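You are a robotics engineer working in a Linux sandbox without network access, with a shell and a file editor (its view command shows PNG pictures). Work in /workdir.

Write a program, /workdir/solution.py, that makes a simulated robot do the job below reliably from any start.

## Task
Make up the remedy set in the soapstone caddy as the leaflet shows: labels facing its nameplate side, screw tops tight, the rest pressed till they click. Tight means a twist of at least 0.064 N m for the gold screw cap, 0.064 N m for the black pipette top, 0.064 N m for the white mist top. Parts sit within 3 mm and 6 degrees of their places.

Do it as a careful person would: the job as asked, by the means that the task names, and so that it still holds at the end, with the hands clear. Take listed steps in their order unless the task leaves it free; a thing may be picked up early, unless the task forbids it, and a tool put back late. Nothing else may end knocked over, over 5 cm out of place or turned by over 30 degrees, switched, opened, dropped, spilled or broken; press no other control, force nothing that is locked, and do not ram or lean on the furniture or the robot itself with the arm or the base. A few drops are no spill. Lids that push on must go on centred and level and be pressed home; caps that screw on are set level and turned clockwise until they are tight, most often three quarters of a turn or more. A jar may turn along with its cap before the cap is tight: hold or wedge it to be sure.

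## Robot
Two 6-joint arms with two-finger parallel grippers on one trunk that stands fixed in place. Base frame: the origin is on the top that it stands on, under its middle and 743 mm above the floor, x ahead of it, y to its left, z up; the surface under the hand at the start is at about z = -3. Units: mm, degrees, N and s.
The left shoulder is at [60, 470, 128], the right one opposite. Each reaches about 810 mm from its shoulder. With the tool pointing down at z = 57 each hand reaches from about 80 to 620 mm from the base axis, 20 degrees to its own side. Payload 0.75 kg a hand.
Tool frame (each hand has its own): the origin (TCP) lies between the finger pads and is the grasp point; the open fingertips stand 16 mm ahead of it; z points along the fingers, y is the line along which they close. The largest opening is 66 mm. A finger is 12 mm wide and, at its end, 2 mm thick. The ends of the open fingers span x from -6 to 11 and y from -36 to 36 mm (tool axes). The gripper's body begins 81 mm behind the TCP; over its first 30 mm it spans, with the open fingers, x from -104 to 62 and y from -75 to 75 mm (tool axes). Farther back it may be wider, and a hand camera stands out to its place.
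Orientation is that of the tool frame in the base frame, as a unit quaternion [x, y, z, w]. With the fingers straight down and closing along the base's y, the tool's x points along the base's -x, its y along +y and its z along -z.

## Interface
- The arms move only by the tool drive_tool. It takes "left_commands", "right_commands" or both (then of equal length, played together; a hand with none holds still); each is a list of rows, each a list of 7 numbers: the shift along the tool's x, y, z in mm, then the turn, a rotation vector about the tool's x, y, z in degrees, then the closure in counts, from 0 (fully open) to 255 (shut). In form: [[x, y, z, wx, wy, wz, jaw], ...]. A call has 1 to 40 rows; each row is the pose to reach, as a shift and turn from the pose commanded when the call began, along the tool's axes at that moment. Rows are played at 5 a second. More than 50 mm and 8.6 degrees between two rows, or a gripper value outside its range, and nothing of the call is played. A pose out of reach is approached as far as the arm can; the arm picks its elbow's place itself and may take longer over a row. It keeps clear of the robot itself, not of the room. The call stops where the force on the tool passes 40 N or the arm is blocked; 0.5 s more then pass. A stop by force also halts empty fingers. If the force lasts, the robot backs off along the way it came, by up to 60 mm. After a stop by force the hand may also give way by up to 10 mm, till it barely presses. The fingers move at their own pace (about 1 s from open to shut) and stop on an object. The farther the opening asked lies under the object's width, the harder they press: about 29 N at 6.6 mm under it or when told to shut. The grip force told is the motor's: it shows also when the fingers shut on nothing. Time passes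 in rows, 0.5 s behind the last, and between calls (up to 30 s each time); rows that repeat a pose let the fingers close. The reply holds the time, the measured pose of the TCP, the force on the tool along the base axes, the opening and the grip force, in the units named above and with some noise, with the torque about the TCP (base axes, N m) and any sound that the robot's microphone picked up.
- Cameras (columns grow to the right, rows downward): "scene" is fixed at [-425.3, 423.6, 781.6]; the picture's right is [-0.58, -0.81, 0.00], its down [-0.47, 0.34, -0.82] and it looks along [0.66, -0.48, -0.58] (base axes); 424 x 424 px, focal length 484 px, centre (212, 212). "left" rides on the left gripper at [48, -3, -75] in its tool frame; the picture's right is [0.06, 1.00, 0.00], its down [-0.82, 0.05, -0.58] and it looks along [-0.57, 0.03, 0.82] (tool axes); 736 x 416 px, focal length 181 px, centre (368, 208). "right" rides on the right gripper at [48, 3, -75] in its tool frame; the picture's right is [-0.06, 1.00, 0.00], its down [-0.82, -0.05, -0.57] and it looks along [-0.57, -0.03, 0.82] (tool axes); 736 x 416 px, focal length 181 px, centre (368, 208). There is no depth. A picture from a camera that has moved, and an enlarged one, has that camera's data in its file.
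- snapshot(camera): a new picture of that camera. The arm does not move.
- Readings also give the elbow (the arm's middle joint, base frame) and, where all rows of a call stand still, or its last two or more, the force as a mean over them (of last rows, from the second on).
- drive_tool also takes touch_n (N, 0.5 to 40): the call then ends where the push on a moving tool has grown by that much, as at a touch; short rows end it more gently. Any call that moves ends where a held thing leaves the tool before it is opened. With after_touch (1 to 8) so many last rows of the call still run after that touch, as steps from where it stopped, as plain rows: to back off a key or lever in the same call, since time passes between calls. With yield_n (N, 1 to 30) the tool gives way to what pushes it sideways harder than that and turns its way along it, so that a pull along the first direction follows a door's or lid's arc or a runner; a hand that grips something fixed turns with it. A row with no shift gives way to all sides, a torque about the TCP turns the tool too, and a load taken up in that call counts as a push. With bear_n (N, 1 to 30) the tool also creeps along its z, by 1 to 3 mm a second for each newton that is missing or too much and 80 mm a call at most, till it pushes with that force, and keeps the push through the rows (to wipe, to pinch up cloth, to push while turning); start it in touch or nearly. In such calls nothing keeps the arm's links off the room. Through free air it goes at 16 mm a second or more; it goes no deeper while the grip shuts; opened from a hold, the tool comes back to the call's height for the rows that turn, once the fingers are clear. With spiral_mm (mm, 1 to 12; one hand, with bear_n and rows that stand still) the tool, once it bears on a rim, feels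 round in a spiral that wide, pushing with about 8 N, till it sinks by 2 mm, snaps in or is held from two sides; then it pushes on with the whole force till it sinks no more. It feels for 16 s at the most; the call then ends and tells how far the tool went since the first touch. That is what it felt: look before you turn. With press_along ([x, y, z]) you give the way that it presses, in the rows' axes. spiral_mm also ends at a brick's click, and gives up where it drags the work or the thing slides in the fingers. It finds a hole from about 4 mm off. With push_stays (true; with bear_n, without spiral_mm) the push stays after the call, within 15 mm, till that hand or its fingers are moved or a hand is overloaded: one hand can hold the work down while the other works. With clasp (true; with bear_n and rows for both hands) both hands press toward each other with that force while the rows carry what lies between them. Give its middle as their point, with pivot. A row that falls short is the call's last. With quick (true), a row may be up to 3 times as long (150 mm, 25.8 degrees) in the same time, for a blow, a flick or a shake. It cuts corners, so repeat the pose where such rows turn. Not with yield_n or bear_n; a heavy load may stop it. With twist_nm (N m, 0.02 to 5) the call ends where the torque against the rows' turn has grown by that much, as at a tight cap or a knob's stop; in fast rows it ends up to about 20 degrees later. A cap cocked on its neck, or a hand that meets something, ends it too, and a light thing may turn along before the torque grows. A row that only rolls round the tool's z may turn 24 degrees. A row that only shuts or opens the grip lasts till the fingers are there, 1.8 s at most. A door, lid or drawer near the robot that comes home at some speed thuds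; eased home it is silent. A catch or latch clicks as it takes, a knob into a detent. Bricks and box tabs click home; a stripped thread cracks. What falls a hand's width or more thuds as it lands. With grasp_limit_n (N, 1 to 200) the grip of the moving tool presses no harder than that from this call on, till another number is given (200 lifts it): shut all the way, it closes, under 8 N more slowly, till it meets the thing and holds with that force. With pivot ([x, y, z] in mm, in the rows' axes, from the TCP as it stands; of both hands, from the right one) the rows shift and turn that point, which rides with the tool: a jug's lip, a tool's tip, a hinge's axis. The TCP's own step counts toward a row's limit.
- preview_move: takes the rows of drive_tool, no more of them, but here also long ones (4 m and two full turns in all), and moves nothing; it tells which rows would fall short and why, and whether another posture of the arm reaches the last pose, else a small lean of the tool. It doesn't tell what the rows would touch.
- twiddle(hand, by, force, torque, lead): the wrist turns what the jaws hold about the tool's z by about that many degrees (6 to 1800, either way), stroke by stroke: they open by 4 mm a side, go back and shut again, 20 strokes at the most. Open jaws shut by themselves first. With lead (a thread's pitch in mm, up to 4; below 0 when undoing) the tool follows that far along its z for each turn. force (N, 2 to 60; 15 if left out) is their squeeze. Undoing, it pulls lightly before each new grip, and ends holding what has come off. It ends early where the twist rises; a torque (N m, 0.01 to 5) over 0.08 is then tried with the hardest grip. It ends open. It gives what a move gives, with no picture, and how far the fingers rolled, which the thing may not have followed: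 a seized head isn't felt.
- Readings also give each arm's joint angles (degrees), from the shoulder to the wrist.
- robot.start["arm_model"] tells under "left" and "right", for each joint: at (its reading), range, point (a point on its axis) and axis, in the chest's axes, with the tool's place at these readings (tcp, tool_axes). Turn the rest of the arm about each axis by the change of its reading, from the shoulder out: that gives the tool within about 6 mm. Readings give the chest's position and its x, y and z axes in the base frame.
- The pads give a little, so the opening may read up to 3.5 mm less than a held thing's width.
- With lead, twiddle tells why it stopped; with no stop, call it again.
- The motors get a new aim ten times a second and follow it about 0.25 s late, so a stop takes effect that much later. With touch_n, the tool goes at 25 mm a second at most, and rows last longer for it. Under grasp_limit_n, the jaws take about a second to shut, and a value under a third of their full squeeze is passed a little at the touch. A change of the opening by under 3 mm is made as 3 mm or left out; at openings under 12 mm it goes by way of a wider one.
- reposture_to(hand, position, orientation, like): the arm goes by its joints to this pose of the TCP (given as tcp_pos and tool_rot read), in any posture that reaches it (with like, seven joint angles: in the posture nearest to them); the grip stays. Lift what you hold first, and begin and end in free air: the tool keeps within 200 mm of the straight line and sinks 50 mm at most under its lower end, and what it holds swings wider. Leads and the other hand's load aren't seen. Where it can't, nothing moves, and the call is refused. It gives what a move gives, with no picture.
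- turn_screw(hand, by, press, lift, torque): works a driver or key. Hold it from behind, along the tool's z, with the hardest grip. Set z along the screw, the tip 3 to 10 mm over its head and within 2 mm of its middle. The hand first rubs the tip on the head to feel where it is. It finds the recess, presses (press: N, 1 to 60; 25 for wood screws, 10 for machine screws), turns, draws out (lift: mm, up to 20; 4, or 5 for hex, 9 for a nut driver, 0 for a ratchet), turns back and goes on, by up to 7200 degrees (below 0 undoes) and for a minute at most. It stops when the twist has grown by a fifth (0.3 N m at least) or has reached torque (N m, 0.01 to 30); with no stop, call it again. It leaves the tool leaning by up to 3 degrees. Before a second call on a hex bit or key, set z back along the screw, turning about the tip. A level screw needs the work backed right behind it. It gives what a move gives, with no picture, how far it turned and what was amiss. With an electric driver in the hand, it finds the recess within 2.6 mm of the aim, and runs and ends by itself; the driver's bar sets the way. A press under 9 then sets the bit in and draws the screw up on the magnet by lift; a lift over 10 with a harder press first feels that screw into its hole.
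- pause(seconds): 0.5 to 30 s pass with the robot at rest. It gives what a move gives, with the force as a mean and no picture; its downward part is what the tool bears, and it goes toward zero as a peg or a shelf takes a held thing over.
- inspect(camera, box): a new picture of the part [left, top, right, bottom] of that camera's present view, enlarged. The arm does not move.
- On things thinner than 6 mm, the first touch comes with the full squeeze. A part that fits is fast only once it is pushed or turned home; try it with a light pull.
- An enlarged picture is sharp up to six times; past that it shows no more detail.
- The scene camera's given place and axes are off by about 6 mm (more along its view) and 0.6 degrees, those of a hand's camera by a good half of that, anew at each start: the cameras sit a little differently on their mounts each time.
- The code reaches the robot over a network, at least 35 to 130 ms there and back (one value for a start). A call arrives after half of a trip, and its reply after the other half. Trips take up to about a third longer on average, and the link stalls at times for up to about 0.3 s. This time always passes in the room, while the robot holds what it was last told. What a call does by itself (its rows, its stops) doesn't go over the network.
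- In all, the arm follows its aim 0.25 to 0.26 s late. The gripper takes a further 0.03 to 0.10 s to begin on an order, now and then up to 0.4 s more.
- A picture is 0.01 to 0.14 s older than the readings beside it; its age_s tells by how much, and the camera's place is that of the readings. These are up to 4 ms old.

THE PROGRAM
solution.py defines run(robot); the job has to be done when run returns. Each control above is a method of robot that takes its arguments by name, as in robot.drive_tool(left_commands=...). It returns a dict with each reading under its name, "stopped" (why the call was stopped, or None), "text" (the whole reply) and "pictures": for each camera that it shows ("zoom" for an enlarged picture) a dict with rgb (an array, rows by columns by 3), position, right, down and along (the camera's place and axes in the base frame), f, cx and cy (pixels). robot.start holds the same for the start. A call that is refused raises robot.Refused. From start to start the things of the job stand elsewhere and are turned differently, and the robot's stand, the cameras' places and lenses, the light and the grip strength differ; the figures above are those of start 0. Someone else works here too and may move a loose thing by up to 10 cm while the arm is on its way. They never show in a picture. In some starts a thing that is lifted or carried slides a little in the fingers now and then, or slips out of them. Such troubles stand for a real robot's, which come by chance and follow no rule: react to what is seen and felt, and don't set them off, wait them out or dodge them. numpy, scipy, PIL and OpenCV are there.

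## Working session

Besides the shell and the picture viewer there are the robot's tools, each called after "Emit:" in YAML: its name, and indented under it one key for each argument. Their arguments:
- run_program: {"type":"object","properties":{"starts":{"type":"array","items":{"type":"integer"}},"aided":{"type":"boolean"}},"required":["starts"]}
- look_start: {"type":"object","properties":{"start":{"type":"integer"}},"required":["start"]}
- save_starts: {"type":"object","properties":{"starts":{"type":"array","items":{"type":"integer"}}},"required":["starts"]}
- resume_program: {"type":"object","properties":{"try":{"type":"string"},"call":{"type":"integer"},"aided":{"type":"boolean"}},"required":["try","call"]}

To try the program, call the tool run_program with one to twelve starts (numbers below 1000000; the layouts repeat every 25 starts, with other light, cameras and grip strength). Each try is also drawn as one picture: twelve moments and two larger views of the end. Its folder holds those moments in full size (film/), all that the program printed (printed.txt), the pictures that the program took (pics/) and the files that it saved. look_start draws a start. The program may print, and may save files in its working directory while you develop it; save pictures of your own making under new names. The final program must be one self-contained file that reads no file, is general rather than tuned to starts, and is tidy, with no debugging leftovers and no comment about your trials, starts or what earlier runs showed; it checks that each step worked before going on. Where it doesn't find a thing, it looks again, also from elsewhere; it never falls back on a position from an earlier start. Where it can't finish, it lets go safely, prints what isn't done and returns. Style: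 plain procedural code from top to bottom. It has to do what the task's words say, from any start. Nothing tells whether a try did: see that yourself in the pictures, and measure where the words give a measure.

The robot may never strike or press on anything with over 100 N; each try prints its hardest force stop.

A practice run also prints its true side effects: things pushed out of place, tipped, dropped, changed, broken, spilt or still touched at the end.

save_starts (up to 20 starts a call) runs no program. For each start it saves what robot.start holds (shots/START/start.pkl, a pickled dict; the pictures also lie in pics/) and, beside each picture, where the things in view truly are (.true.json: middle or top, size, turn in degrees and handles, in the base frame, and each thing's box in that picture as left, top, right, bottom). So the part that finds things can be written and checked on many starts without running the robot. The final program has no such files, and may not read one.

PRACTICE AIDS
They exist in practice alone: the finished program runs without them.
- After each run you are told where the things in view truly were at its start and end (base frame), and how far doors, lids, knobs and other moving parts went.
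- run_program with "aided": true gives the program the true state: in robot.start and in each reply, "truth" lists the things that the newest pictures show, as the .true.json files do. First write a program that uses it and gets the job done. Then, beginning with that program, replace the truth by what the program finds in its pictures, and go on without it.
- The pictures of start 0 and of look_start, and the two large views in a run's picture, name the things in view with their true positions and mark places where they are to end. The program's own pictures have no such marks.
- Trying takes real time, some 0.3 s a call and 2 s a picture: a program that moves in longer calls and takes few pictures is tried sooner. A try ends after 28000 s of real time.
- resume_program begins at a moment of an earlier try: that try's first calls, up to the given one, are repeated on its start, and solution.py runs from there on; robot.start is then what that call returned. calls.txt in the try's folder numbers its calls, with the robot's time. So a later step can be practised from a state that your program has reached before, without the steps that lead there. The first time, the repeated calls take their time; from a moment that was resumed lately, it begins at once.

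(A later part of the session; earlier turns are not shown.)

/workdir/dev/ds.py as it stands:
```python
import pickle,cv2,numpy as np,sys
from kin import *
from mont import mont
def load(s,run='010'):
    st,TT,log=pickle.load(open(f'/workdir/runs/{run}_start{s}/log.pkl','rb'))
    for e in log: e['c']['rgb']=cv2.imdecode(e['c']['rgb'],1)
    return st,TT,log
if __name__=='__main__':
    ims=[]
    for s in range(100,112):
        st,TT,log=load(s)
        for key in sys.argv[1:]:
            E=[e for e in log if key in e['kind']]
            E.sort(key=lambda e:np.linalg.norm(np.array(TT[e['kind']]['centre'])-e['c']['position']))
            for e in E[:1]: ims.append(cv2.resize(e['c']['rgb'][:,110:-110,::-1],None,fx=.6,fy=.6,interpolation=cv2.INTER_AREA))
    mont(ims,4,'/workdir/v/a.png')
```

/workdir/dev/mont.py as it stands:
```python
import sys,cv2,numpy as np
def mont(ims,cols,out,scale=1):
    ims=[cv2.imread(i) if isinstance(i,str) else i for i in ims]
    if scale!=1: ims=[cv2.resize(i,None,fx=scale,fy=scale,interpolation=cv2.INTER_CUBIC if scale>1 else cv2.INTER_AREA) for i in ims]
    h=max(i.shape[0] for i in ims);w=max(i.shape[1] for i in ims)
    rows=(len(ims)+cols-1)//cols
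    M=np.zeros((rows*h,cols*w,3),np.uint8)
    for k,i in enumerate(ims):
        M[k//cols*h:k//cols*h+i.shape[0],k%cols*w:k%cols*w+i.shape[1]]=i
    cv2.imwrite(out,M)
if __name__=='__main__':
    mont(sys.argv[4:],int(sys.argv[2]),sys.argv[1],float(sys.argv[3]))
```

View /workdir/v/a.png

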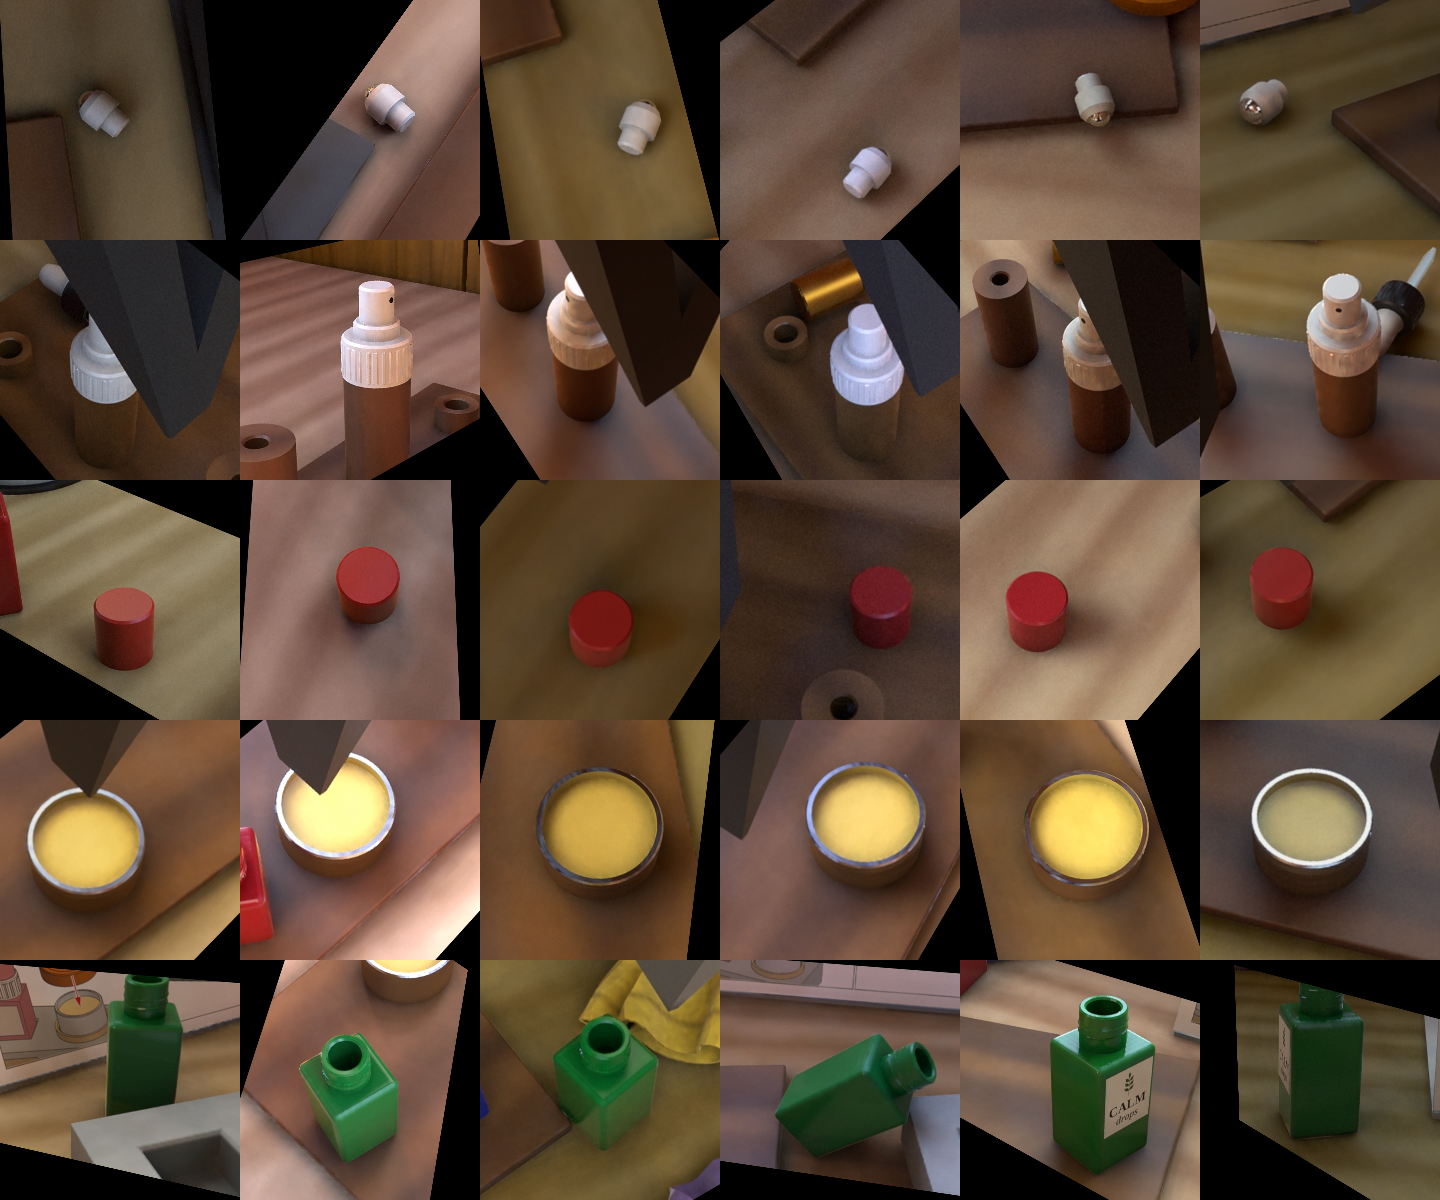

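```bash
cd /workdir/dev && python3 -c "
from ds import *
log,pics=pickle.load(open('/workdir/runs/009_start7/log.pkl','rb'))
print([(p[0],p[1][p[0]+'_width']) for p in pics]); print(type(pics[0][2]),pics[0][2].keys())
ims=[p[2]['rgb'][:,:,::-1] for p in pics if p[0]=='right']
st,TT,log=load(105)
E=[e for e in log if e['kind']=='caddy']
mont([ims[0],ims[2],E[0]['c']['rgb'][:,:,::-1],E[-1]['c']['rgb'][:,:,::-1]],2,'/workdir/v/a.png')
"
```

```text
[('right', 66.0), ('right', 45.0), ('right', 25.1), ('right', 10.0), ('right', 0.0), ('left', 66.0), ('left', 45.0), ('left', 25.1), ('left', 10.0), ('left', 0.0)]
<class 'dict'> dict_keys(['position', 'right', 'down', 'along', 'f', 'cx', 'cy', 'age_s', 'rgb'])
```

View /workdir/v/a.png

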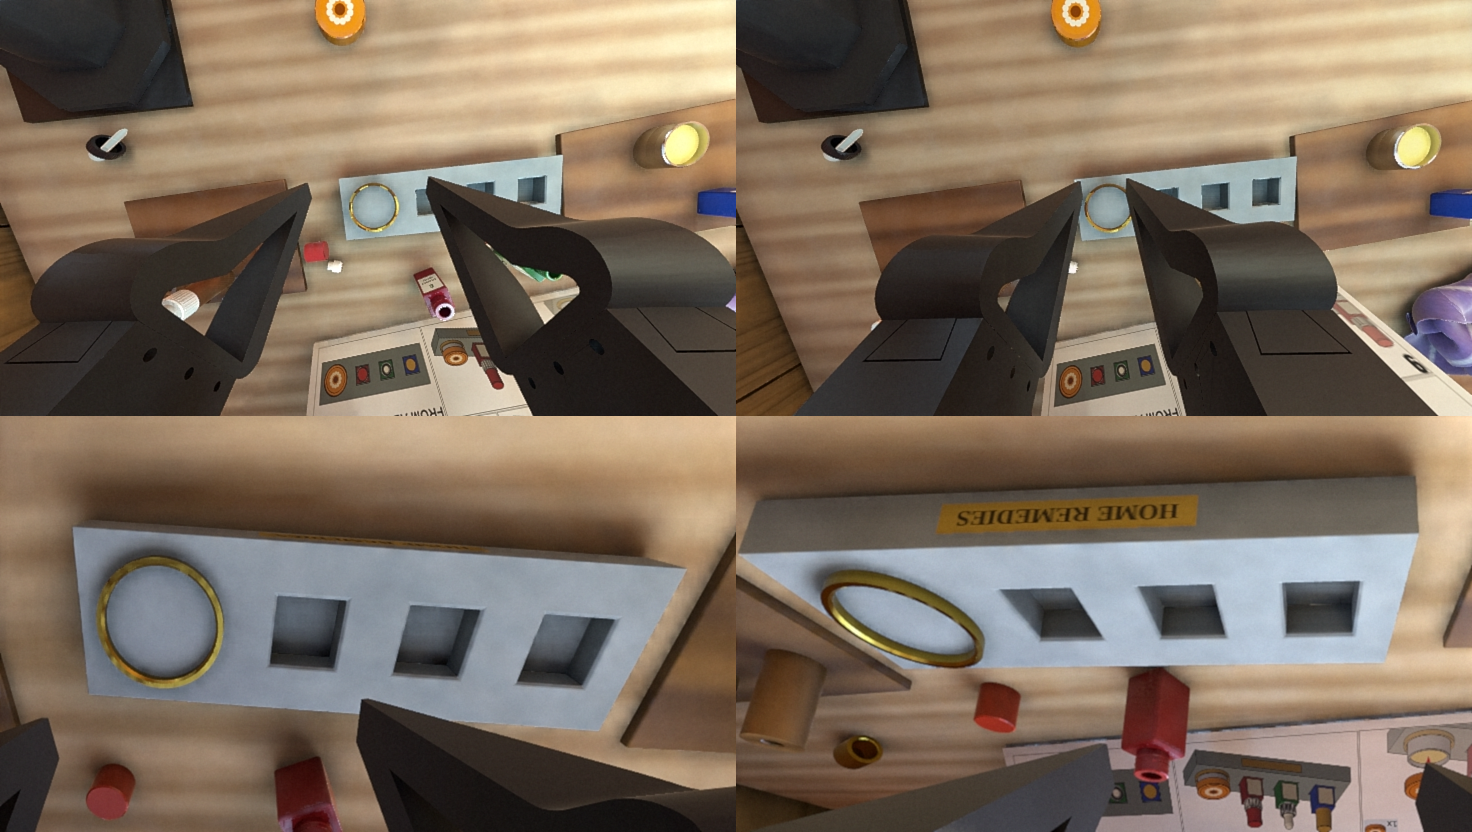

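```bash
cd /workdir/dev && sed -n 1,22p g3.py | cut -c1-260
```

```text
import cv2,pickle,sys,numpy as np
from kin import *
from mont import mont
np.set_printoptions(precision=2,suppress=True,linewidth=170)
def seg(a,b,step=4):
    a=np.array(a,float);b=np.array(b,float);n=max(2,int(np.linalg.norm(b-a)/step))
    t=(np.arange(n)+.5)[:,None]/n
    return np.hstack([a+t*(b-a),np.tile(unit(b-a),(n,1))])
def rect(x,y,w,h,z,step):
    c=[(x-w,y-h,z),(x+w,y-h,z),(x+w,y+h,z),(x-w,y+h,z)]
    return np.vstack([seg(c[i],c[(i+1)%4],step) for i in range(4)])
CAD=np.vstack([rect(0,0,130,38,28,5)]+[rect(x,0,15.8,15.8,27,5) for x in (-95,-35,25)])
def feat(c):
    f=np.log(cv2.GaussianBlur(c['rgb'].astype(np.float32),(0,0),.7)+12)
    m=f.mean(2,keepdims=True); return (f-m)*2+m
def samp(im,uv): return cv2.remap(im,np.float32(uv[...,0]-.5),np.float32(uv[...,1]-.5),cv2.INTER_LINEAR,borderMode=cv2.BORDER_REPLICATE)
def uvn(c,T,E):
    uv=proj(c,E[:,:3],T);t=unit(proj(c,E[:,:3]+.1*E[:,3:],T)-uv);return uv,t[:,::-1]*[-1,1]
def search(F,uv,n,sig):
    s=np.arange(-int(5*sig+3),int(5*sig+3)+1)*.5;t=n[:,::-1]*[-1,1]
    P=sum(samp(F,uv[:,None]+s[None,:,None]*n[:,None]+k*t[:,None]) for k in (-1,0,1))/3
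    g=np.linalg.norm(P[:,2:]-P[:,:-2],axis=-1);s=s[2:-2];a,b,d=g[:,:-2],g[:,1:-1],g[:,2:]
```

```bash
mkdir -p /workdir/src && cd /workdir/src && cat > a_geom.py <<'E'
"""Makes up the remedy set in the soapstone caddy. Units: mm, degrees, N, N m, s."""
import cv2
import numpy as np
from scipy.optimize import least_squares
from scipy.spatial import cKDTree
from scipy.spatial.transform import Rotation

# ---------------------------------------------------------------- poses

X, Y, Z = np.eye(3)


def rot(vector):
    vector = np.radians(vector)
    return Rotation.from_rotvec(vector.reshape(-1, 3)).as_matrix().reshape(vector.shape + (3,))


def rotvec(matrix):
    return np.degrees(Rotation.from_matrix(matrix.reshape(-1, 3, 3)).as_rotvec()).reshape(matrix.shape[:-1])


def pose(matrix, point=(0, 0, 0)):
    point = np.asarray(point, float)
    result = np.zeros(np.broadcast_shapes(matrix.shape[:-2], point.shape[:-1]) + (4, 4))
    result[..., :3, :3], result[..., :3, 3], result[..., 3, 3] = matrix, point, 1
    return result


def shift(vector):
    return pose(np.eye(3), vector)


def turn(axis, angle):
    return pose(rot(np.multiply.outer(angle, axis)))


def inverse(frame):
    return np.linalg.inv(frame)


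def apply(frame, points):
    return np.asarray(points, float) @ np.swapaxes(frame[..., :3, :3], -1, -2) + (
        frame[..., None, :3, 3] if np.ndim(points) > 1 else frame[..., :3, 3])


def norm(vector):
    return np.linalg.norm(vector, axis=-1)


def unit(vector):
    return vector / np.maximum(norm(vector), 1e-9)[..., None]


def wrap(angle):
    return (angle + 180) % 360 - 180


def heading(vector):
    return np.degrees(np.arctan2(vector[..., 1], vector[..., 0]))


def tilt(frame):
    return np.degrees(np.arccos(np.clip(frame[..., 2, 2], -1, 1)))


def difference(frame, base):
    """Shift and turn from base to frame, along the outer axes."""
    spin = rotvec(frame[..., :3, :3] @ np.swapaxes(base[..., :3, :3], -1, -2))
    return np.concatenate([frame[..., :3, 3] - base[..., :3, 3], spin], -1)


def nudged(frame, step):
    return pose(rot(step[..., 3:]) @ frame[..., :3, :3], frame[..., :3, 3] + step[..., :3])


# ---------------------------------------------------------------- the arms

HANDS = ("right", "left")
SHOULDER = {"left": np.array([60., 470, 128]), "right": np.array([60., -470, 128])}
JOINT_SIGNS = {"left": np.array([-1, 1, 1, -1, 1, -1]), "right": np.ones(6)}
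JOINT_AXES = np.array([Z, Y, Y, Z, Y, Z])
UPPER_ARM, FOREARM, HAND_LENGTH = np.array([59.55, 0, 300]), 300, 199.7
JOINT_LOW = np.array([-175, -100, 20, -175, -103, -175])
JOINT_HIGH = np.array([175, 70, 172, 175, 124, 175])
CAMERA_MOUNT = {"left": pose(rot([-28.09, -26.45, 83.63]), [48.2, -3, -75]),
                "right": pose(rot([-26.88, -28.53, 90.2]), [48.2, 3, -75])}

# Per arm: six joint offsets, six joints' sag under weight, the camera's shift and turn on its mount.
ERROR_SPREAD = np.array([1, 1, 1, 2, 2, 3, .001, .05, .1, .7, .7, .001, 2.5, 2.5, 2.5, .25, .25, .25])
arm_error = {hand: np.zeros(18) for hand in HANDS}


def links(hand, joints):
    """Frames of the six links; the last one is the tool's."""
    frame, frames = np.eye(4), []
    for k, offset in enumerate((SHOULDER[hand], 0 * Z, UPPER_ARM, FOREARM * Z, 0 * Z, HAND_LENGTH * Z)):
        frame = frame @ pose(rot(joints[..., k, None] * JOINT_AXES[k]), offset)
        frames.append(frame)
    return frames


def torque_of(frames, point, force):
    """Torques about the joints of these links from a force at a point."""
    return np.stack([np.sum(np.cross(point - frame[..., :3, 3], force) * (frame[..., :3, :3] @ axis), -1) / 1000
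                     for frame, axis in zip(frames, JOINT_AXES)], -1)


def weight_torque(hand, joints):
    frames = links(hand, joints)
    masses = ((1, .8, .7 * UPPER_ARM), (2, .75, FOREARM / 2 * Z), (5, .7, [-10, 0, -110]))
    return sum(torque_of(frames, apply(frames[k], centre), -9.81 * mass * Z) * (np.arange(6) <= k)
               for k, mass, centre in masses)


def joint_error(hand, joints):
    """By how much the joints truly stand beyond their readings."""
    return arm_error[hand][:6] + arm_error[hand][6:12] * weight_torque(hand, joints)


def tool_pose(hand, joints):
    return links(hand, joints + joint_error(hand, joints))[5]


def camera_mount(hand):
    return nudged(CAMERA_MOUNT[hand], arm_error[hand][12:])


def joints_for(hand, tool, flip):
    """Joint readings that put the tool there, with the wrist bent one way (1) or the other (-1)."""
    wrist = apply(tool, -HAND_LENGTH * Z) - SHOULDER[hand]
    span, upper = norm(wrist), norm(UPPER_ARM)
    crook = np.degrees(np.arctan2(UPPER_ARM[0], UPPER_ARM[2]))
    at_shoulder, at_elbow, from_above = np.degrees(np.arccos(np.clip(
        [(upper ** 2 + span ** 2 - FOREARM ** 2) / (2 * upper * span),
         (upper ** 2 + FOREARM ** 2 - span ** 2) / (2 * upper * FOREARM), wrist[..., 2] / span], -1, 1)))
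    arm = [heading(wrist), from_above - at_shoulder - crook, 180 - at_elbow + crook]
    rest = turn(Y, -arm[1] - arm[2]) @ turn(Z, -arm[0]) @ tool
    half = 90 - 90 * np.asarray(flip)
    joints = np.stack(arm + [wrap(heading(rest[..., :2, 2]) + half), flip * tilt(rest),
                             wrap(180 - heading(rest[..., 2, :2]) + half)], -1)
    return joints - joint_error(hand, joints)


E
cat > b_shapes.py <<'E'
# ---------------------------------------------------------------- the things

def solid(profile, half=(0, 0), centre=(0, 0)):
    """A profile of (radius, height) swept round a rectangle; walls run up outside and down inside."""
    return np.array(profile, float), np.array(half, float), np.array(centre, float)


def slab(height, half):
    return solid([(0, 0), (.01, 0), (.01, height), (0, height)], half)


BOTTLES = ("blue bottle", "green bottle", "red bottle")
POCKETS = (-95, -35, 25)
BOTTLE = [solid([(0, 0), (1.5, 0), (2.5, 1), (2.5, 50.5), (1.8, 52.3), (0, 53)], (12.5, 12.5)),
          solid([(9, 53), (9, 67), (6.3, 67), (6.3, 53)])]
SHAPES = {
    "caddy": [slab(28, (130, 38)), solid([(30, 28), (29, 28), (29, 34), (26, 34), (26, 28), (25, 28)], centre=(92, 0))]
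    + [solid([(1, 28), (.01, 28), (.01, 8)], (17, 17), (x, 0)) for x in POCKETS],
    "board": [slab(8, (110, 80))],
    "holder": [slab(8, (110, 80))],
    "tin": [solid([(0, 0), (25, 0), (25, 24), (22.5, 24), (22.5, 18), (0, 18)])],
    "roller": [solid([(0, 0), (4.6, 0), (5.4, 1), (5.4, 8.5), (7.5, 8.5), (7.5, 16), (5.3, 19.5), (4.7, 19.5), (3.5, 21.6),
                      (1.8, 22.7), (0, 23)])],
    "gold cap": [solid([(0, 30), (9.7, 30), (9.7, 0), (12, 0), (12, 33), (11, 34), (0, 34)])],
    "pipette": [solid([(0, -45), (1.5, -45), (3.2, -38), (3.2, 14), (10, 14), (10, 0), (13, 0), (13, 16), (12, 17), (7.5, 17),
                       (7.5, 36), (6, 40), (2.5, 42), (0, 42)])],
    "mist top": [solid([(0, -44), (2, -44), (2, 14), (10, 14), (10, 0), (14.5, 0), (14.5, 15), (13.5, 16), (9.5, 16), (9.5, 22),
                        (7, 22), (7, 37), (6, 38), (0, 38)])],
    "dust cap": [solid([(0, 24), (10.5, 24), (10.5, 0), (12.5, 0), (12.5, 25), (11.5, 26), (0, 26)])],
    "lid": [solid([(0, 10), (26, 10), (26, 0), (28.5, 0), (28.5, 11), (27.5, 12), (0, 12)])],
    **{name: BOTTLE for name in BOTTLES}}


def subdivided(points, counts):
    return np.vstack([np.linspace(a, b, int(count), endpoint=False)
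                      for a, b, count in zip(points, points[1:], np.maximum(np.ceil(counts), 1))] + [points[-1:]])


def mesh(profile, half, centre, step):
    """Surface points of a solid, by place on the profile and place round it."""
    angles = np.radians(np.arange(4)[:, None] * 90 + np.linspace(0, 90, 4 if half.any() else 13))
    corners = np.array([(1, 1), (-1, 1), (-1, -1), (1, -1)])[:, None] * half + centre + 0 * angles[..., None]
    ring = np.dstack([corners, np.cos(angles), np.sin(angles)]).reshape(-1, 4)
    ring = ring[norm(ring - np.roll(ring, 1, 0)) > 1e-6]
    ring = np.vstack([ring, ring[:1]])
    ring = subdivided(ring, norm(np.diff(ring[:, :2], axis=0)) / step)[:-1]
    radius, height = subdivided(profile, abs(np.diff(profile[:, 1])) / step).T[..., None, None]
    return np.dstack([ring[:, :2] + radius * ring[:, 2:], height + 0 * ring[:, :1]])


def edge_table(solids):
    """For each edge between facets: its middle, its run and the normals on its two sides."""
    rows = []
    for profile, half, centre in solids:
        here = mesh(profile, half, centre, 1.5 + half.max() / 25)
        beside = np.roll(here, -1, 1)
        normals = unit(np.cross(beside[1:] - here[:-1], here[1:] - beside[:-1]))
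        for a, b, first, second in ((here[1:-1], beside[1:-1], normals[:-1], normals[1:]),
                                    (here[:-1], here[1:], np.roll(normals, 1, 1), normals)):
            rows.append(np.stack([(a + b) / 2, b - a, first, second], 2)[(norm(first - second) > .01) & (norm(b - a) > .1)])
    return np.vstack(rows).transpose(1, 0, 2)


EDGES = {name: edge_table(solids) for name, solids in SHAPES.items()}


def inside(name, points):
    count, height = 0, points[..., 2]
    for profile, half, centre in SHAPES[name]:
        radius = norm(np.maximum(abs(points[..., :2] - centre) - half, 0))
        for (r0, z0), (r1, z1) in zip(profile, profile[1:]):
            if z0 != z1:
                along = (height - z0) / (z1 - z0)
                count = count + np.sign(z1 - z0) * ((along >= 0) & (along < 1) & (radius < r0 + along * (r1 - r0)))
    return count > 0


E
cat > c_vision.py <<'E'
# ---------------------------------------------------------------- measuring in pictures

# A finger's outline as its camera sees it: tool x, distance outward from the pad, tool z.
FINGER_OUTLINE = np.array([(-7, -1, 18), (7, -1, 18), (26, -1, -22), (40, -1, -40), (40, 90, -40), (10, 42, -60),
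                           (14, 26, -52), (-8, 14, -18), (-7, 3, 18)])


def project(view, points):
    local = apply(inverse(view["camera"]), points)
    return view["centre"] + view["focal"] * local[..., :2] / np.maximum(local[..., 2:], 1)


def make_view(hand, joints, width, picture):
    view = {"hand": hand, "joints": joints, "rgb": np.float32(picture["rgb"]), "focal": picture["f"], "slopes": {},
            "centre": np.array([picture["cx"], picture["cy"]]) - .5, "camera": camera_mount(hand)}
    view["open"] = np.ones(view["rgb"].shape[:2], np.float32)
    for side in (-1, 1):
        outline = project(view, (FINGER_OUTLINE + width / 2 * Y) * [1, side, 1])
        cv2.fillPoly(view["open"], [np.int32(outline)], 0)
    view["camera"] = tool_pose(hand, joints) @ view["camera"]
    return view


def sample(image, pixels):
    grid = np.float32(pixels).reshape(len(pixels), -1, 2)
    return cv2.remap(image, grid, None, cv2.INTER_LINEAR).reshape(pixels.shape[:-1] + image.shape[2:])


def slope_tensor(rgb, blur):
    """Products of the colour slopes across and down a picture, relative to its local brightness."""
    smooth = cv2.GaussianBlur(rgb, (0, 0), blur)
    across, down = cv2.Sobel(smooth, -1, 1, 0), cv2.Sobel(smooth, -1, 0, 1)
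    mean = np.full((1, 3), 1 / 3)
    tensor = cv2.merge([cv2.transform(a * b, mean) for a, b in ((across, across), (across, down), (down, down))])
    light = cv2.blur(cv2.transform(smooth, mean), (int(8 * blur) | 1,) * 2) + 25
    return tensor * ((blur / 8 / light) ** 2)[..., None]


def edge_contrast(tensor, normal):
    """Contrast of edges that run square to this normal."""
    nx, ny = normal[..., 0], normal[..., 1]
    along = tensor[..., 0] * nx * nx + 2 * tensor[..., 1] * nx * ny + tensor[..., 2] * ny * ny
    return np.sqrt(np.maximum(4 * along - 3 * (tensor[..., 0] + tensor[..., 2]), 0))


def unhidden(view, points, things):
    """Which points the camera sees past the fingers and past these things (name and pose)."""
    seen = sample(view["open"], project(view, points)) > .99
    rays = unit(view["camera"][:3, 3] - points)
    probes = points[:, None] + rays[:, None] * (.8 + np.arange(24)[:, None] ** 1.5)
    for name, frame in things:
        seen[seen] = ~inside(name, apply(inverse(frame), probes[seen])).any(1)
    return seen


def outline(view, name, frame, others):
    """Middles and runs, in the thing's frame, of the contours and creases that show in a view."""
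    middle, run, first, second = EDGES[name]
    sight = apply(inverse(frame), view["camera"][:3, 3]) - middle
    front, back = np.einsum("ij,ij->i", first, sight) > 0, np.einsum("ij,ij->i", second, sight) > 0
    shown = (front != back) | (front & (np.einsum("ij,ij->i", first, second) < .5))
    shown[shown] = unhidden(view, apply(frame, middle[shown]), [(name, frame), *others])
    return middle[shown], run[shown]


def edge_matches(view, name, frame, others, scale):
    """For each piece of outline: how it moves with the pose, and the picture's edges near it (in scales)."""
    middle, run = outline(view, name, frame, others)
    if len(middle) < 5:
        return np.zeros((0, 6)), np.zeros((0, 19)), np.zeros((0, 19)), np.zeros(0)
    pixels = project(view, apply(frame, middle))
    along = project(view, apply(frame, middle + run)) - pixels
    normal = unit(along)[:, ::-1] * [-1, 1]
    motion = np.sum((project(view, apply(nudged(frame, .01 * np.eye(6)), middle)) - pixels) * normal, -1).T / .01
    size = np.maximum(scale * norm(motion[:, :3]), 1)
    blur = 2 ** int(np.clip(np.log2(np.median(size) / 1.8), 0, 3))
    if blur not in view["slopes"]:
        view["slopes"][blur] = slope_tensor(view["rgb"], .9 * blur) * view["open"][..., None]
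    steps = np.linspace(-3, 3, 21)
    probes = pixels[:, None] + (size[:, None] * steps)[..., None] * normal[:, None]
    contrast = edge_contrast(sample(view["slopes"][blur], probes), normal[:, None])
    before, peak, after = contrast[:, :-2], contrast[:, 1:-1], contrast[:, 2:]
    offset = steps[1:-1] + .15 * np.clip((after - before) / np.maximum(2 * peak - before - after, 1e-9), -1, 1)
    strength = (peak > before) * (peak >= after) * peak ** 2 / (peak ** 2 + .025 ** 2)
    return motion / size[:, None], offset, strength, np.minimum(norm(along) / norm(motion[:, :3]), norm(run))


def fit(name, frame, views, spread, scales=(2.4, 1.2, .6, .3, .3), others=(), prior=None):
    """Draws a pose onto the edges in the views. Gives it, the share of outline found, and its stiffness."""
    prior = frame if prior is None else prior
    pull = np.diag(1 / np.square(spread))
    for scale in scales:
        motion, offset, strength, length = map(
            np.concatenate, zip(*[edge_matches(view, name, frame, others, scale) for view in views]))
        step, astray = np.zeros(6), difference(frame, prior)
        for width in (1.4, 1.2, 1, .8, .7):
            weight = strength * np.exp(-.5 * ((offset - (motion @ step)[:, None]) / width) ** 2)
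            total = weight.sum(1) + 1e-9
            weighted = motion.T * (length / 2 * total / (total + .3))
            step = np.linalg.solve(weighted @ motion + pull, weighted @ ((weight * offset).sum(1) / total) - pull @ astray)
        frame = nudged(frame, step)
    return frame, length @ weight.max(1, initial=0) / (length.sum() + 10), weighted @ motion


def plan_view(view, point, cell, half):
    """The view redrawn as if it looked straight down, with cells of this size at the point's height."""
    height = view["camera"][2, 3] - point[2]
    flat = {"camera": pose(np.diag([1., 1, -1]), view["camera"][:3, 3]), "focal": height / cell,
            "centre": half + (view["camera"][:2, 3] - point[:2]) / cell}
    grid = (np.indices((2 * half + 1,) * 2)[::-1].transpose(1, 2, 0) - half) * cell
    pixels = project(view, point + grid @ np.eye(2, 3))
    blur = max(.4 * norm(pixels[half, half] - pixels[half + 1, half + 1]) / 1.4, .3)
    flat["rgb"] = sample(cv2.GaussianBlur(view["rgb"], (0, 0), min(blur, 8)), pixels)
    flat["open"] = cv2.erode(np.floor(sample(view["open"], pixels) + .01), np.ones((3, 3)))
    return flat


def sweep(name, guesses, views, reach, cell):
    """Slides each guess over the table; gives the best places with their scores, best first."""
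    centre = np.mean([guess[:3, 3] for guess in guesses], 0)
    span, margin = int(reach / cell), int(1.6 * norm(EDGES[name][0]).max() / cell) + 3
    scores, lengths = np.zeros((len(guesses), 2 * span + 1, 2 * span + 1), np.float32), np.full(len(guesses), 20 / cell)
    for view in views:
        flat = plan_view(view, centre, cell, span + margin)
        normals = np.float32(turn(Z, np.arange(12) * 15 + 90)[:, None, None, :2, 0])
        contrast = edge_contrast(slope_tensor(flat["rgb"], .7), normals) * cv2.erode(flat["open"], np.ones((3, 3)))
        edges = np.array([cv2.GaussianBlur(layer / (layer + .05), (0, 0), .7) for layer in contrast])
        windows = np.lib.stride_tricks.sliding_window_view(edges - .7 * edges.mean(0), scores.shape[1:], (1, 2))
        flat["open"] = np.ones_like(flat["open"])
        for k, guess in enumerate(guesses):
            middle, run = outline(flat, name, guess, ())
            pixels = project(flat, apply(guess, middle))
            along = project(flat, apply(guess, middle + run)) - pixels
            column, row = np.clip(np.int32(pixels + .5) - span, 0, 2 * margin).T
            scores[k] += np.tensordot(np.float32(norm(along)), windows[np.int32(heading(along) / 15 + 12.5) % 12, row, column], 1)
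            lengths[k] += norm(along).sum()
    found = []
    for guess, score, length in zip(guesses, scores, lengths):
        row, column = np.unravel_index(score.argmax(), score.shape)
        found.append((score.max() / length, shift([(column - span) * cell, (row - span) * cell, 0]) @ guess))
    return sorted(found, key=lambda item: -item[0])


E
cat > /workdir/dev/build.py <<'E'
import glob
open('/workdir/dev/core.py','w').write(''.join(open(f).read() for f in sorted(glob.glob('/workdir/src/*.py'))).rstrip()+'\n')
E
cd ../dev && python3 build.py && cat > f1.py <<'E'
from core import *
np.set_printoptions(precision=1,suppress=True)
M=CAMERA_MOUNT['right']
def ray(u): return M[:3,:3]@np.array([(u[0]-368)/180.7,(u[1]-208)/180.7,1])
for s,L in ((-1,[((307,183),(342,181)),((311,198),(347,195)),((258,360),(315,356)),((234,375),(291,372)),((213,416),(279,412)),((215,232),(267,229)),((90,240),(194,236)),((30,300),(139,292)),((30,318),(139,312))]),(1,[((429,176),(393,179)),((426,192),(390,194)),((500,355),(441,358)),((530,214),(477,218)),((660,219),(553,224)),((712,285),(602,292))])):
  for a,b in L:
    t=np.linalg.lstsq(np.c_[ray(a),-ray(b)],s*20.45*Y,rcond=None)[0];p=M[:3,3]+t[0]*ray(a);print(s,a,p*[1,s,1]-33*Y)
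E
python3 f1.py
```

```text
-1 (307, 183) [ 2.   2.2 19.1]
-1 (311, 198) [-3.7 -0.7 11.5]
-1 (258, 360) [-30.6   8.  -53.5]
-1 (234, 375) [-34.2  16.6 -56.6]
-1 (213, 416) [-33.1  16.6 -66.3]
-1 (215, 232) [  4.2  25.6 -23.4]
-1 (90, 240) [ 26.7  18.1 -50.4]
-1 (30, 300) [ 19.4  27.2 -57.8]
-1 (30, 318) [ 16.8  27.2 -59.7]
1 (429, 176) [ 2.   2.  19.5]
1 (426, 192) [-5.4 -0.1 14.4]
1 (500, 355) [-32.5  11.2 -53. ]
1 (530, 214) [  1.9  30.8 -18.5]
1 (660, 219) [ 22.5  26.2 -47.1]
1 (712, 285) [ 12.6  33.4 -55.3]
```

```bash
cd /workdir/src && python3 - <<'E'
s=open('c_vision.py').read()
a=s.index('FINGER_OUTLINE = ');b=s.index('def project')
s=s[:a]+'''FINGER_OUTLINE = np.array([(5, 3, 20), (5, -1, 19), (-7, -1, 15), (-32, 7, -53), (-34, 13, -57), (-34, 13, -76), (0, 50, -76),
                           (17, 35, -59), (23, 33, -54), (29, 22, -47), (8, 28, -20)])


'''+s[b:]
open('c_vision.py','w').write(s)
E
cat > d_calib.py <<'E'
# ---------------------------------------------------------------- calibration

def standing(x, y, z, yaw):
    return shift([x, y, z]) @ turn(Z, yaw)


def solve_arm_errors(sightings, caddy):
    """Sets the arms' errors so that all sightings show one level caddy. Gives its pose and each sighting's misfit."""
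    def misfits(values):
        arm_error["right"], arm_error["left"] = values[4:].reshape(2, -1) * ERROR_SPREAD
        result = np.zeros((len(sightings), 6))
        for hand in set(hands):
            own = hands == hand
            expected = inverse(tool_pose(hand, joints[own]) @ camera_mount(hand)) @ standing(*values[:4])
            result[own] = np.einsum("nij,nj->ni", weights[own], difference(expected, seen[own]))
        return result

    hands, joints, seen, weights = map(np.array, zip(*sightings))
    values = np.r_[caddy[:3, 3], heading(caddy[:3, 0]), np.ravel([arm_error[hand] / ERROR_SPREAD for hand in HANDS])]
    trust = np.ones((len(sightings), 1))
    for _ in range(3):
        values = least_squares(lambda v: np.r_[np.ravel(trust * misfits(v)), v[4:]], values, max_nfev=6).x
        misfit = norm(misfits(values))
        trust = 1 / np.hypot(1, misfit[:, None] / 4)
    return standing(*values[:4]), misfit


def sighting(view, frame, stiffness):
    axes = np.kron(np.eye(2), view["camera"][:3, :3])
    weights = np.linalg.cholesky(axes.T @ stiffness @ axes + 1e-6 * np.eye(6)).T
    return view["hand"], view["joints"], inverse(view["camera"]) @ frame, weights / 2


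E
cd ../dev && python3 build.py && cat > dv.py <<'E'
import pickle,sys,time
from core import *
import core,kin
from mont import mont
np.set_printoptions(precision=2,suppress=True,linewidth=200)
NAMES={'soapstone caddy':'caddy','blue square bottle':'blue bottle','green square bottle':'green bottle','red square bottle':'red bottle','open balm tin':'tin','roller ball insert':'roller','gold screw cap':'gold cap','black pipette top':'pipette','white mist top':'mist top','red dust cap':'dust cap','orange tin lid':'lid','bottle board':'board','cap holder':'holder','leaflet':'leaflet'}
def load(s,run='010'):
    st,TT,log=pickle.load(open(f'/workdir/runs/{run}_start{s}/log.pkl','rb'))
    for e in log: e['c']['rgb']=cv2.imdecode(e['c']['rgb'],1);e['kind']=NAMES.get(e['kind'],e['kind'])
    return st,{NAMES.get(n,n):t for n,t in TT.items()},log
def V(e): return make_view(e['h'],kin.joints(e['h'],e['r']),e['r'][e['h']+'_width'],e['c'])
def draw(v,items,mask=False,crop=None,size=300,gain=True):
    im=v['rgb'].copy();k=1;o=np.zeros(2)
    if crop is not None:
        u=project(v,apply(items[0][1],EDGES[items[0][0]][0]));c=(u.max(0)+u.min(0))/2;w=(u.max(0)-u.min(0)).max()*crop;k=size/w;o=c-w/2
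        im=cv2.warpAffine(im,np.array([[k,0,-k*o[0]],[0,k,-k*o[1]]]),(size,size),flags=cv2.INTER_CUBIC)
    if gain: im*=np.clip(120/max(im[im>0].mean() if (im>0).any() else 1,1),1,2.5)
    im=np.uint8(np.clip(im,0,255))[:,:,::-1].copy()
    if mask: im[cv2.morphologyEx(v['open'],cv2.MORPH_GRADIENT,np.ones((2,2)))>0]=(255,0,255)
    for i,(n,T) in enumerate(items):
        m,_=outline(v,n,T,items[:i]+items[i+1:])
        if len(m):
            for u in (project(v,apply(T,m))-o)*k: cv2.circle(im,tuple(int(round(a*8)) for a in u),6,(255,255,0),-1,cv2.LINE_AA,3)
    return im
E
cat > c1.py <<'E'
from dv import *
for s in map(int,sys.argv[1:]):
    st,TT,log=load(s);t=TT['caddy'];C=standing(*t['centre'][:2],t['foot_top_z'][0],t['yaw']);C0=C
    for h in HANDS: arm_error[h]=np.zeros(18)
    E=[e for e in log if e['kind']=='caddy'];t0=time.time()
    E.sort(key=lambda e:(e['h']=='left',norm(np.array(e['c']['position'][:2])-t['centre'][:2])))
    for rep in range(2):
        S=[];sc=[]
        for e in E:
            v=V(e)
            if unhidden(v,apply(C,EDGES['caddy'][0]),()).mean()<.5: continue
            if rep==0:
                g=sweep('caddy',[C@turn(Z,a) for a in range(-8,9,2)],[v],60,2.5)[0][1]
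                T,score,H=fit('caddy',g,[v],[30]*3+[5]*3,(5,3,2,1.2,.6,.3,.3))
            else: T,score,H=fit('caddy',C,[v],[30]*3+[5]*3)
            if score>.45:
                S.append(sighting(v,T,H));sc.append(score)
                if rep==0: C,m=solve_arm_errors(S,C)
        C,m=solve_arm_errors(S,C)
    print(s,len(S),len(E),'%.1fs'%(time.time()-t0),'score %.2f'%np.median(sc),difference(C,C0),'misfit',np.percentile(m,[50,90,100]))
    for h in HANDS: print('   ',arm_error[h])
    pickle.dump((dict(arm_error),C),open(f'/workdir/runs/010_start{s}/cal.pkl','wb'))
mont([draw(V(e),[('caddy',C)],True) for e in (E[0],E[2],E[-5],[e for e in log if e['kind']=='wide'][-1])],2,'/workdir/v/a.png')
E
python3 c1.py 100 101 105
```

```text
100 17 19 12.5s score 0.55 [-1.73 -2.26 -2.36  0.    0.   -0.95] misfit [ 6.7  14.85 19.93]
    [-0.99 -0.32  0.72  1.19  1.31  1.52 -0.   -0.03 -0.06  0.59  0.45 -0.    0.54 -0.34 -0.14  0.14 -0.23  0.01]
    [ 0.25 -0.07  0.46 -2.78 -1.24 -0.72 -0.    0.01 -0.09  0.27 -0.42  0.    4.27  3.29 -6.54  0.17 -0.16 -0.03]
101 17 19 12.2s score 0.58 [-3.42 -2.8  -2.68  0.    0.   -0.32] misfit [ 6.2  14.1  16.97]
    [-0.95 -0.11  0.96  0.94  1.24 -1.   -0.   -0.02 -0.09 -0.11 -0.5   0.   -2.82  3.12  9.37 -0.4  -0.08 -0.03]
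    [-1.04  0.82  0.11  1.57 -1.12 -0.85 -0.   -0.03 -0.07  0.23  0.58  0.    2.7   0.78 -0.85 -0.04  0.16 -0.01]
105 19 20 13.3s score 0.56 [-3.78 -0.82 -3.    0.    0.   -0.67] misfit [ 7.13 14.43 19.06]
    [ 0.27  0.22  0.95 -1.02  0.72 -2.35 -0.   -0.01 -0.21  0.4   0.76 -0.    4.4   3.1  -4.91  0.32 -0.31 -0.04]
    [-0.62  0.49  0.17  1.99  0.58 -1.59  0.   -0.07  0.    0.2   0.89 -0.    0.56  3.94  4.88  0.31 -0.09 -0.04]
```

View /workdir/v/a.png

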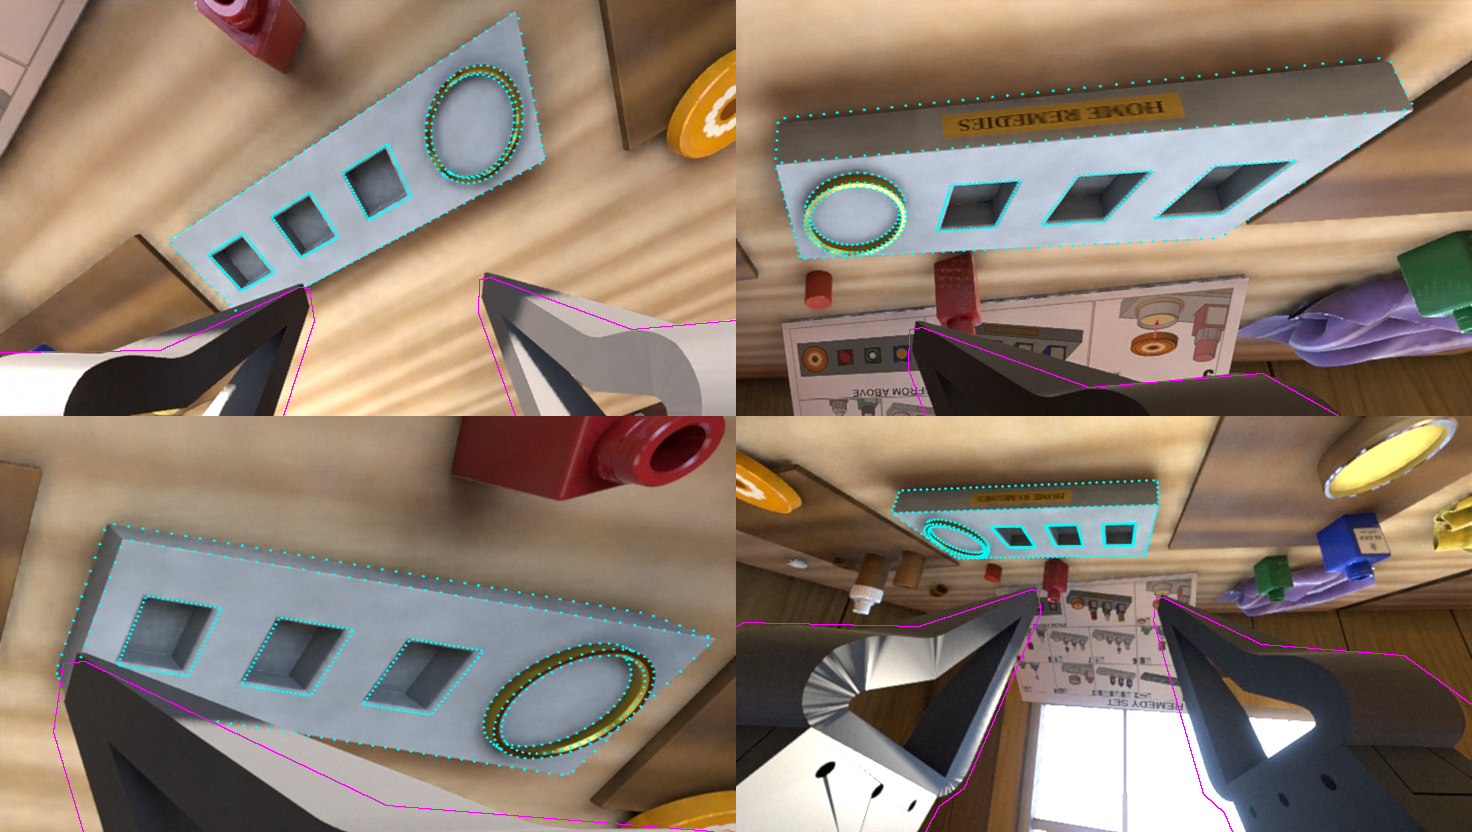

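```bash
cd /workdir/dev && cat >> dv.py <<'E'
def cal(s):
    a,C=pickle.load(open(f'/workdir/runs/010_start{s}/cal.pkl','rb'));arm_error.update(a);return C
def setshape(n,sol): SHAPES[n]=sol;EDGES[n]=edge_table(sol)
def tune(n,mk,p,groups,steps=(1,.5,.25),spread=[5]*6,keys=None):
    def ev(p,keep=False):
        setshape(n,mk(**p));R=[fit(n,g[0],g[1],spread,(.5,.25,.25),g[2] if len(g)>2 else ()) for g in groups]
        if keep:
            for g,r in zip(groups,R): g[0]=r[0]
        return np.mean([r[1] for r in R])
    for st in steps:
        ev(p,True);best=ev(p)
        for k in keys or p:
            for d in (st,-st):
                moved=False
                while True:
                    q=dict(p);q[k]=round(q[k]+d,2);v=ev(q)
                    if v>best+1e-4: best,p,moved=v,q,True
                    else: break
                if moved: break
        print(n,st,round(best,3),p,flush=True)
    ev(p,True);return p
E
cat > c2.py <<'E'
from dv import *
G=[]
for s in (100,101,105):
    st,TT,log=load(s);C=cal(s)
    for e in log:
        if e['kind']=='caddy' and e['c']['f']>400:
            v=V(e);T,sc,_=fit('caddy',C,[v],[10]*6)
            if sc>.5: G.append([T,[v]])
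G=G[::2];print(len(G))
def mk(b,h,ri,ro,cx,w,x0,dx,cy,ch):
    return [solid([(0,b),(.01,b),(.01,28),(0,28)],(130,38)), solid([(ro+1, 28), (ro, 28), (ro, h), (ri, h), (ri, 28), (ri-1, 28)], centre=(cx, cy))]+[solid([(ch+1, 28), (ch, 28),(.01,28-1.8*ch), (.01, 8)], (w-ch, w-ch), (x0+k*dx, cy)) for k in range(3)]
tune('caddy',mk,dict(b=4,h=36,ri=26,ro=29,cx=92,w=17,x0=-95,dx=60,cy=0,ch=1.5),G,(1,1,.5,.2))
mont([draw(g[1][0],[('caddy',g[0])]) for g in G[:2]],2,'/workdir/v/a.png')
v,T=max([(g[1][0],g[0]) for g in G],key=lambda a:a[0]['focal']/norm(a[0]['camera'][:3,3]-apply(a[1],[70,0,30])))
u=project(v,apply(T,[60,0,28]));im=cv2.getRectSubPix(np.uint8(v['rgb'][:,:,::-1]),(360,200),tuple(u))
im2=cv2.getRectSubPix(draw(v,[('caddy',T)]),(360,200),tuple(u))
mont([im,im2],2,'/workdir/v/a.png',2)
E
time python3 c2.py
```

```text
17
caddy 1 0.619 {'b': 2, 'h': 34, 'ri': 27, 'ro': 29, 'cx': 92, 'w': 17, 'x0': -96, 'dx': 60, 'cy': 0, 'ch': 1.5}
caddy 1 0.62 {'b': 2, 'h': 34, 'ri': 27, 'ro': 29, 'cx': 92, 'w': 17, 'x0': -96, 'dx': 60, 'cy': 0, 'ch': 1.5}
caddy 0.5 0.629 {'b': 2.5, 'h': 34, 'ri': 27, 'ro': 29.5, 'cx': 92, 'w': 17, 'x0': -96, 'dx': 60, 'cy': 0, 'ch': 1.5}
caddy 0.2 0.653 {'b': 2.3, 'h': 34, 'ri': 26.8, 'ro': 29.3, 'cx': 92.2, 'w': 16.8, 'x0': -96, 'dx': 60, 'cy': 0, 'ch': 1.3}
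real	0m23.304s
user	0m23.082s
sys	0m0.376s
```

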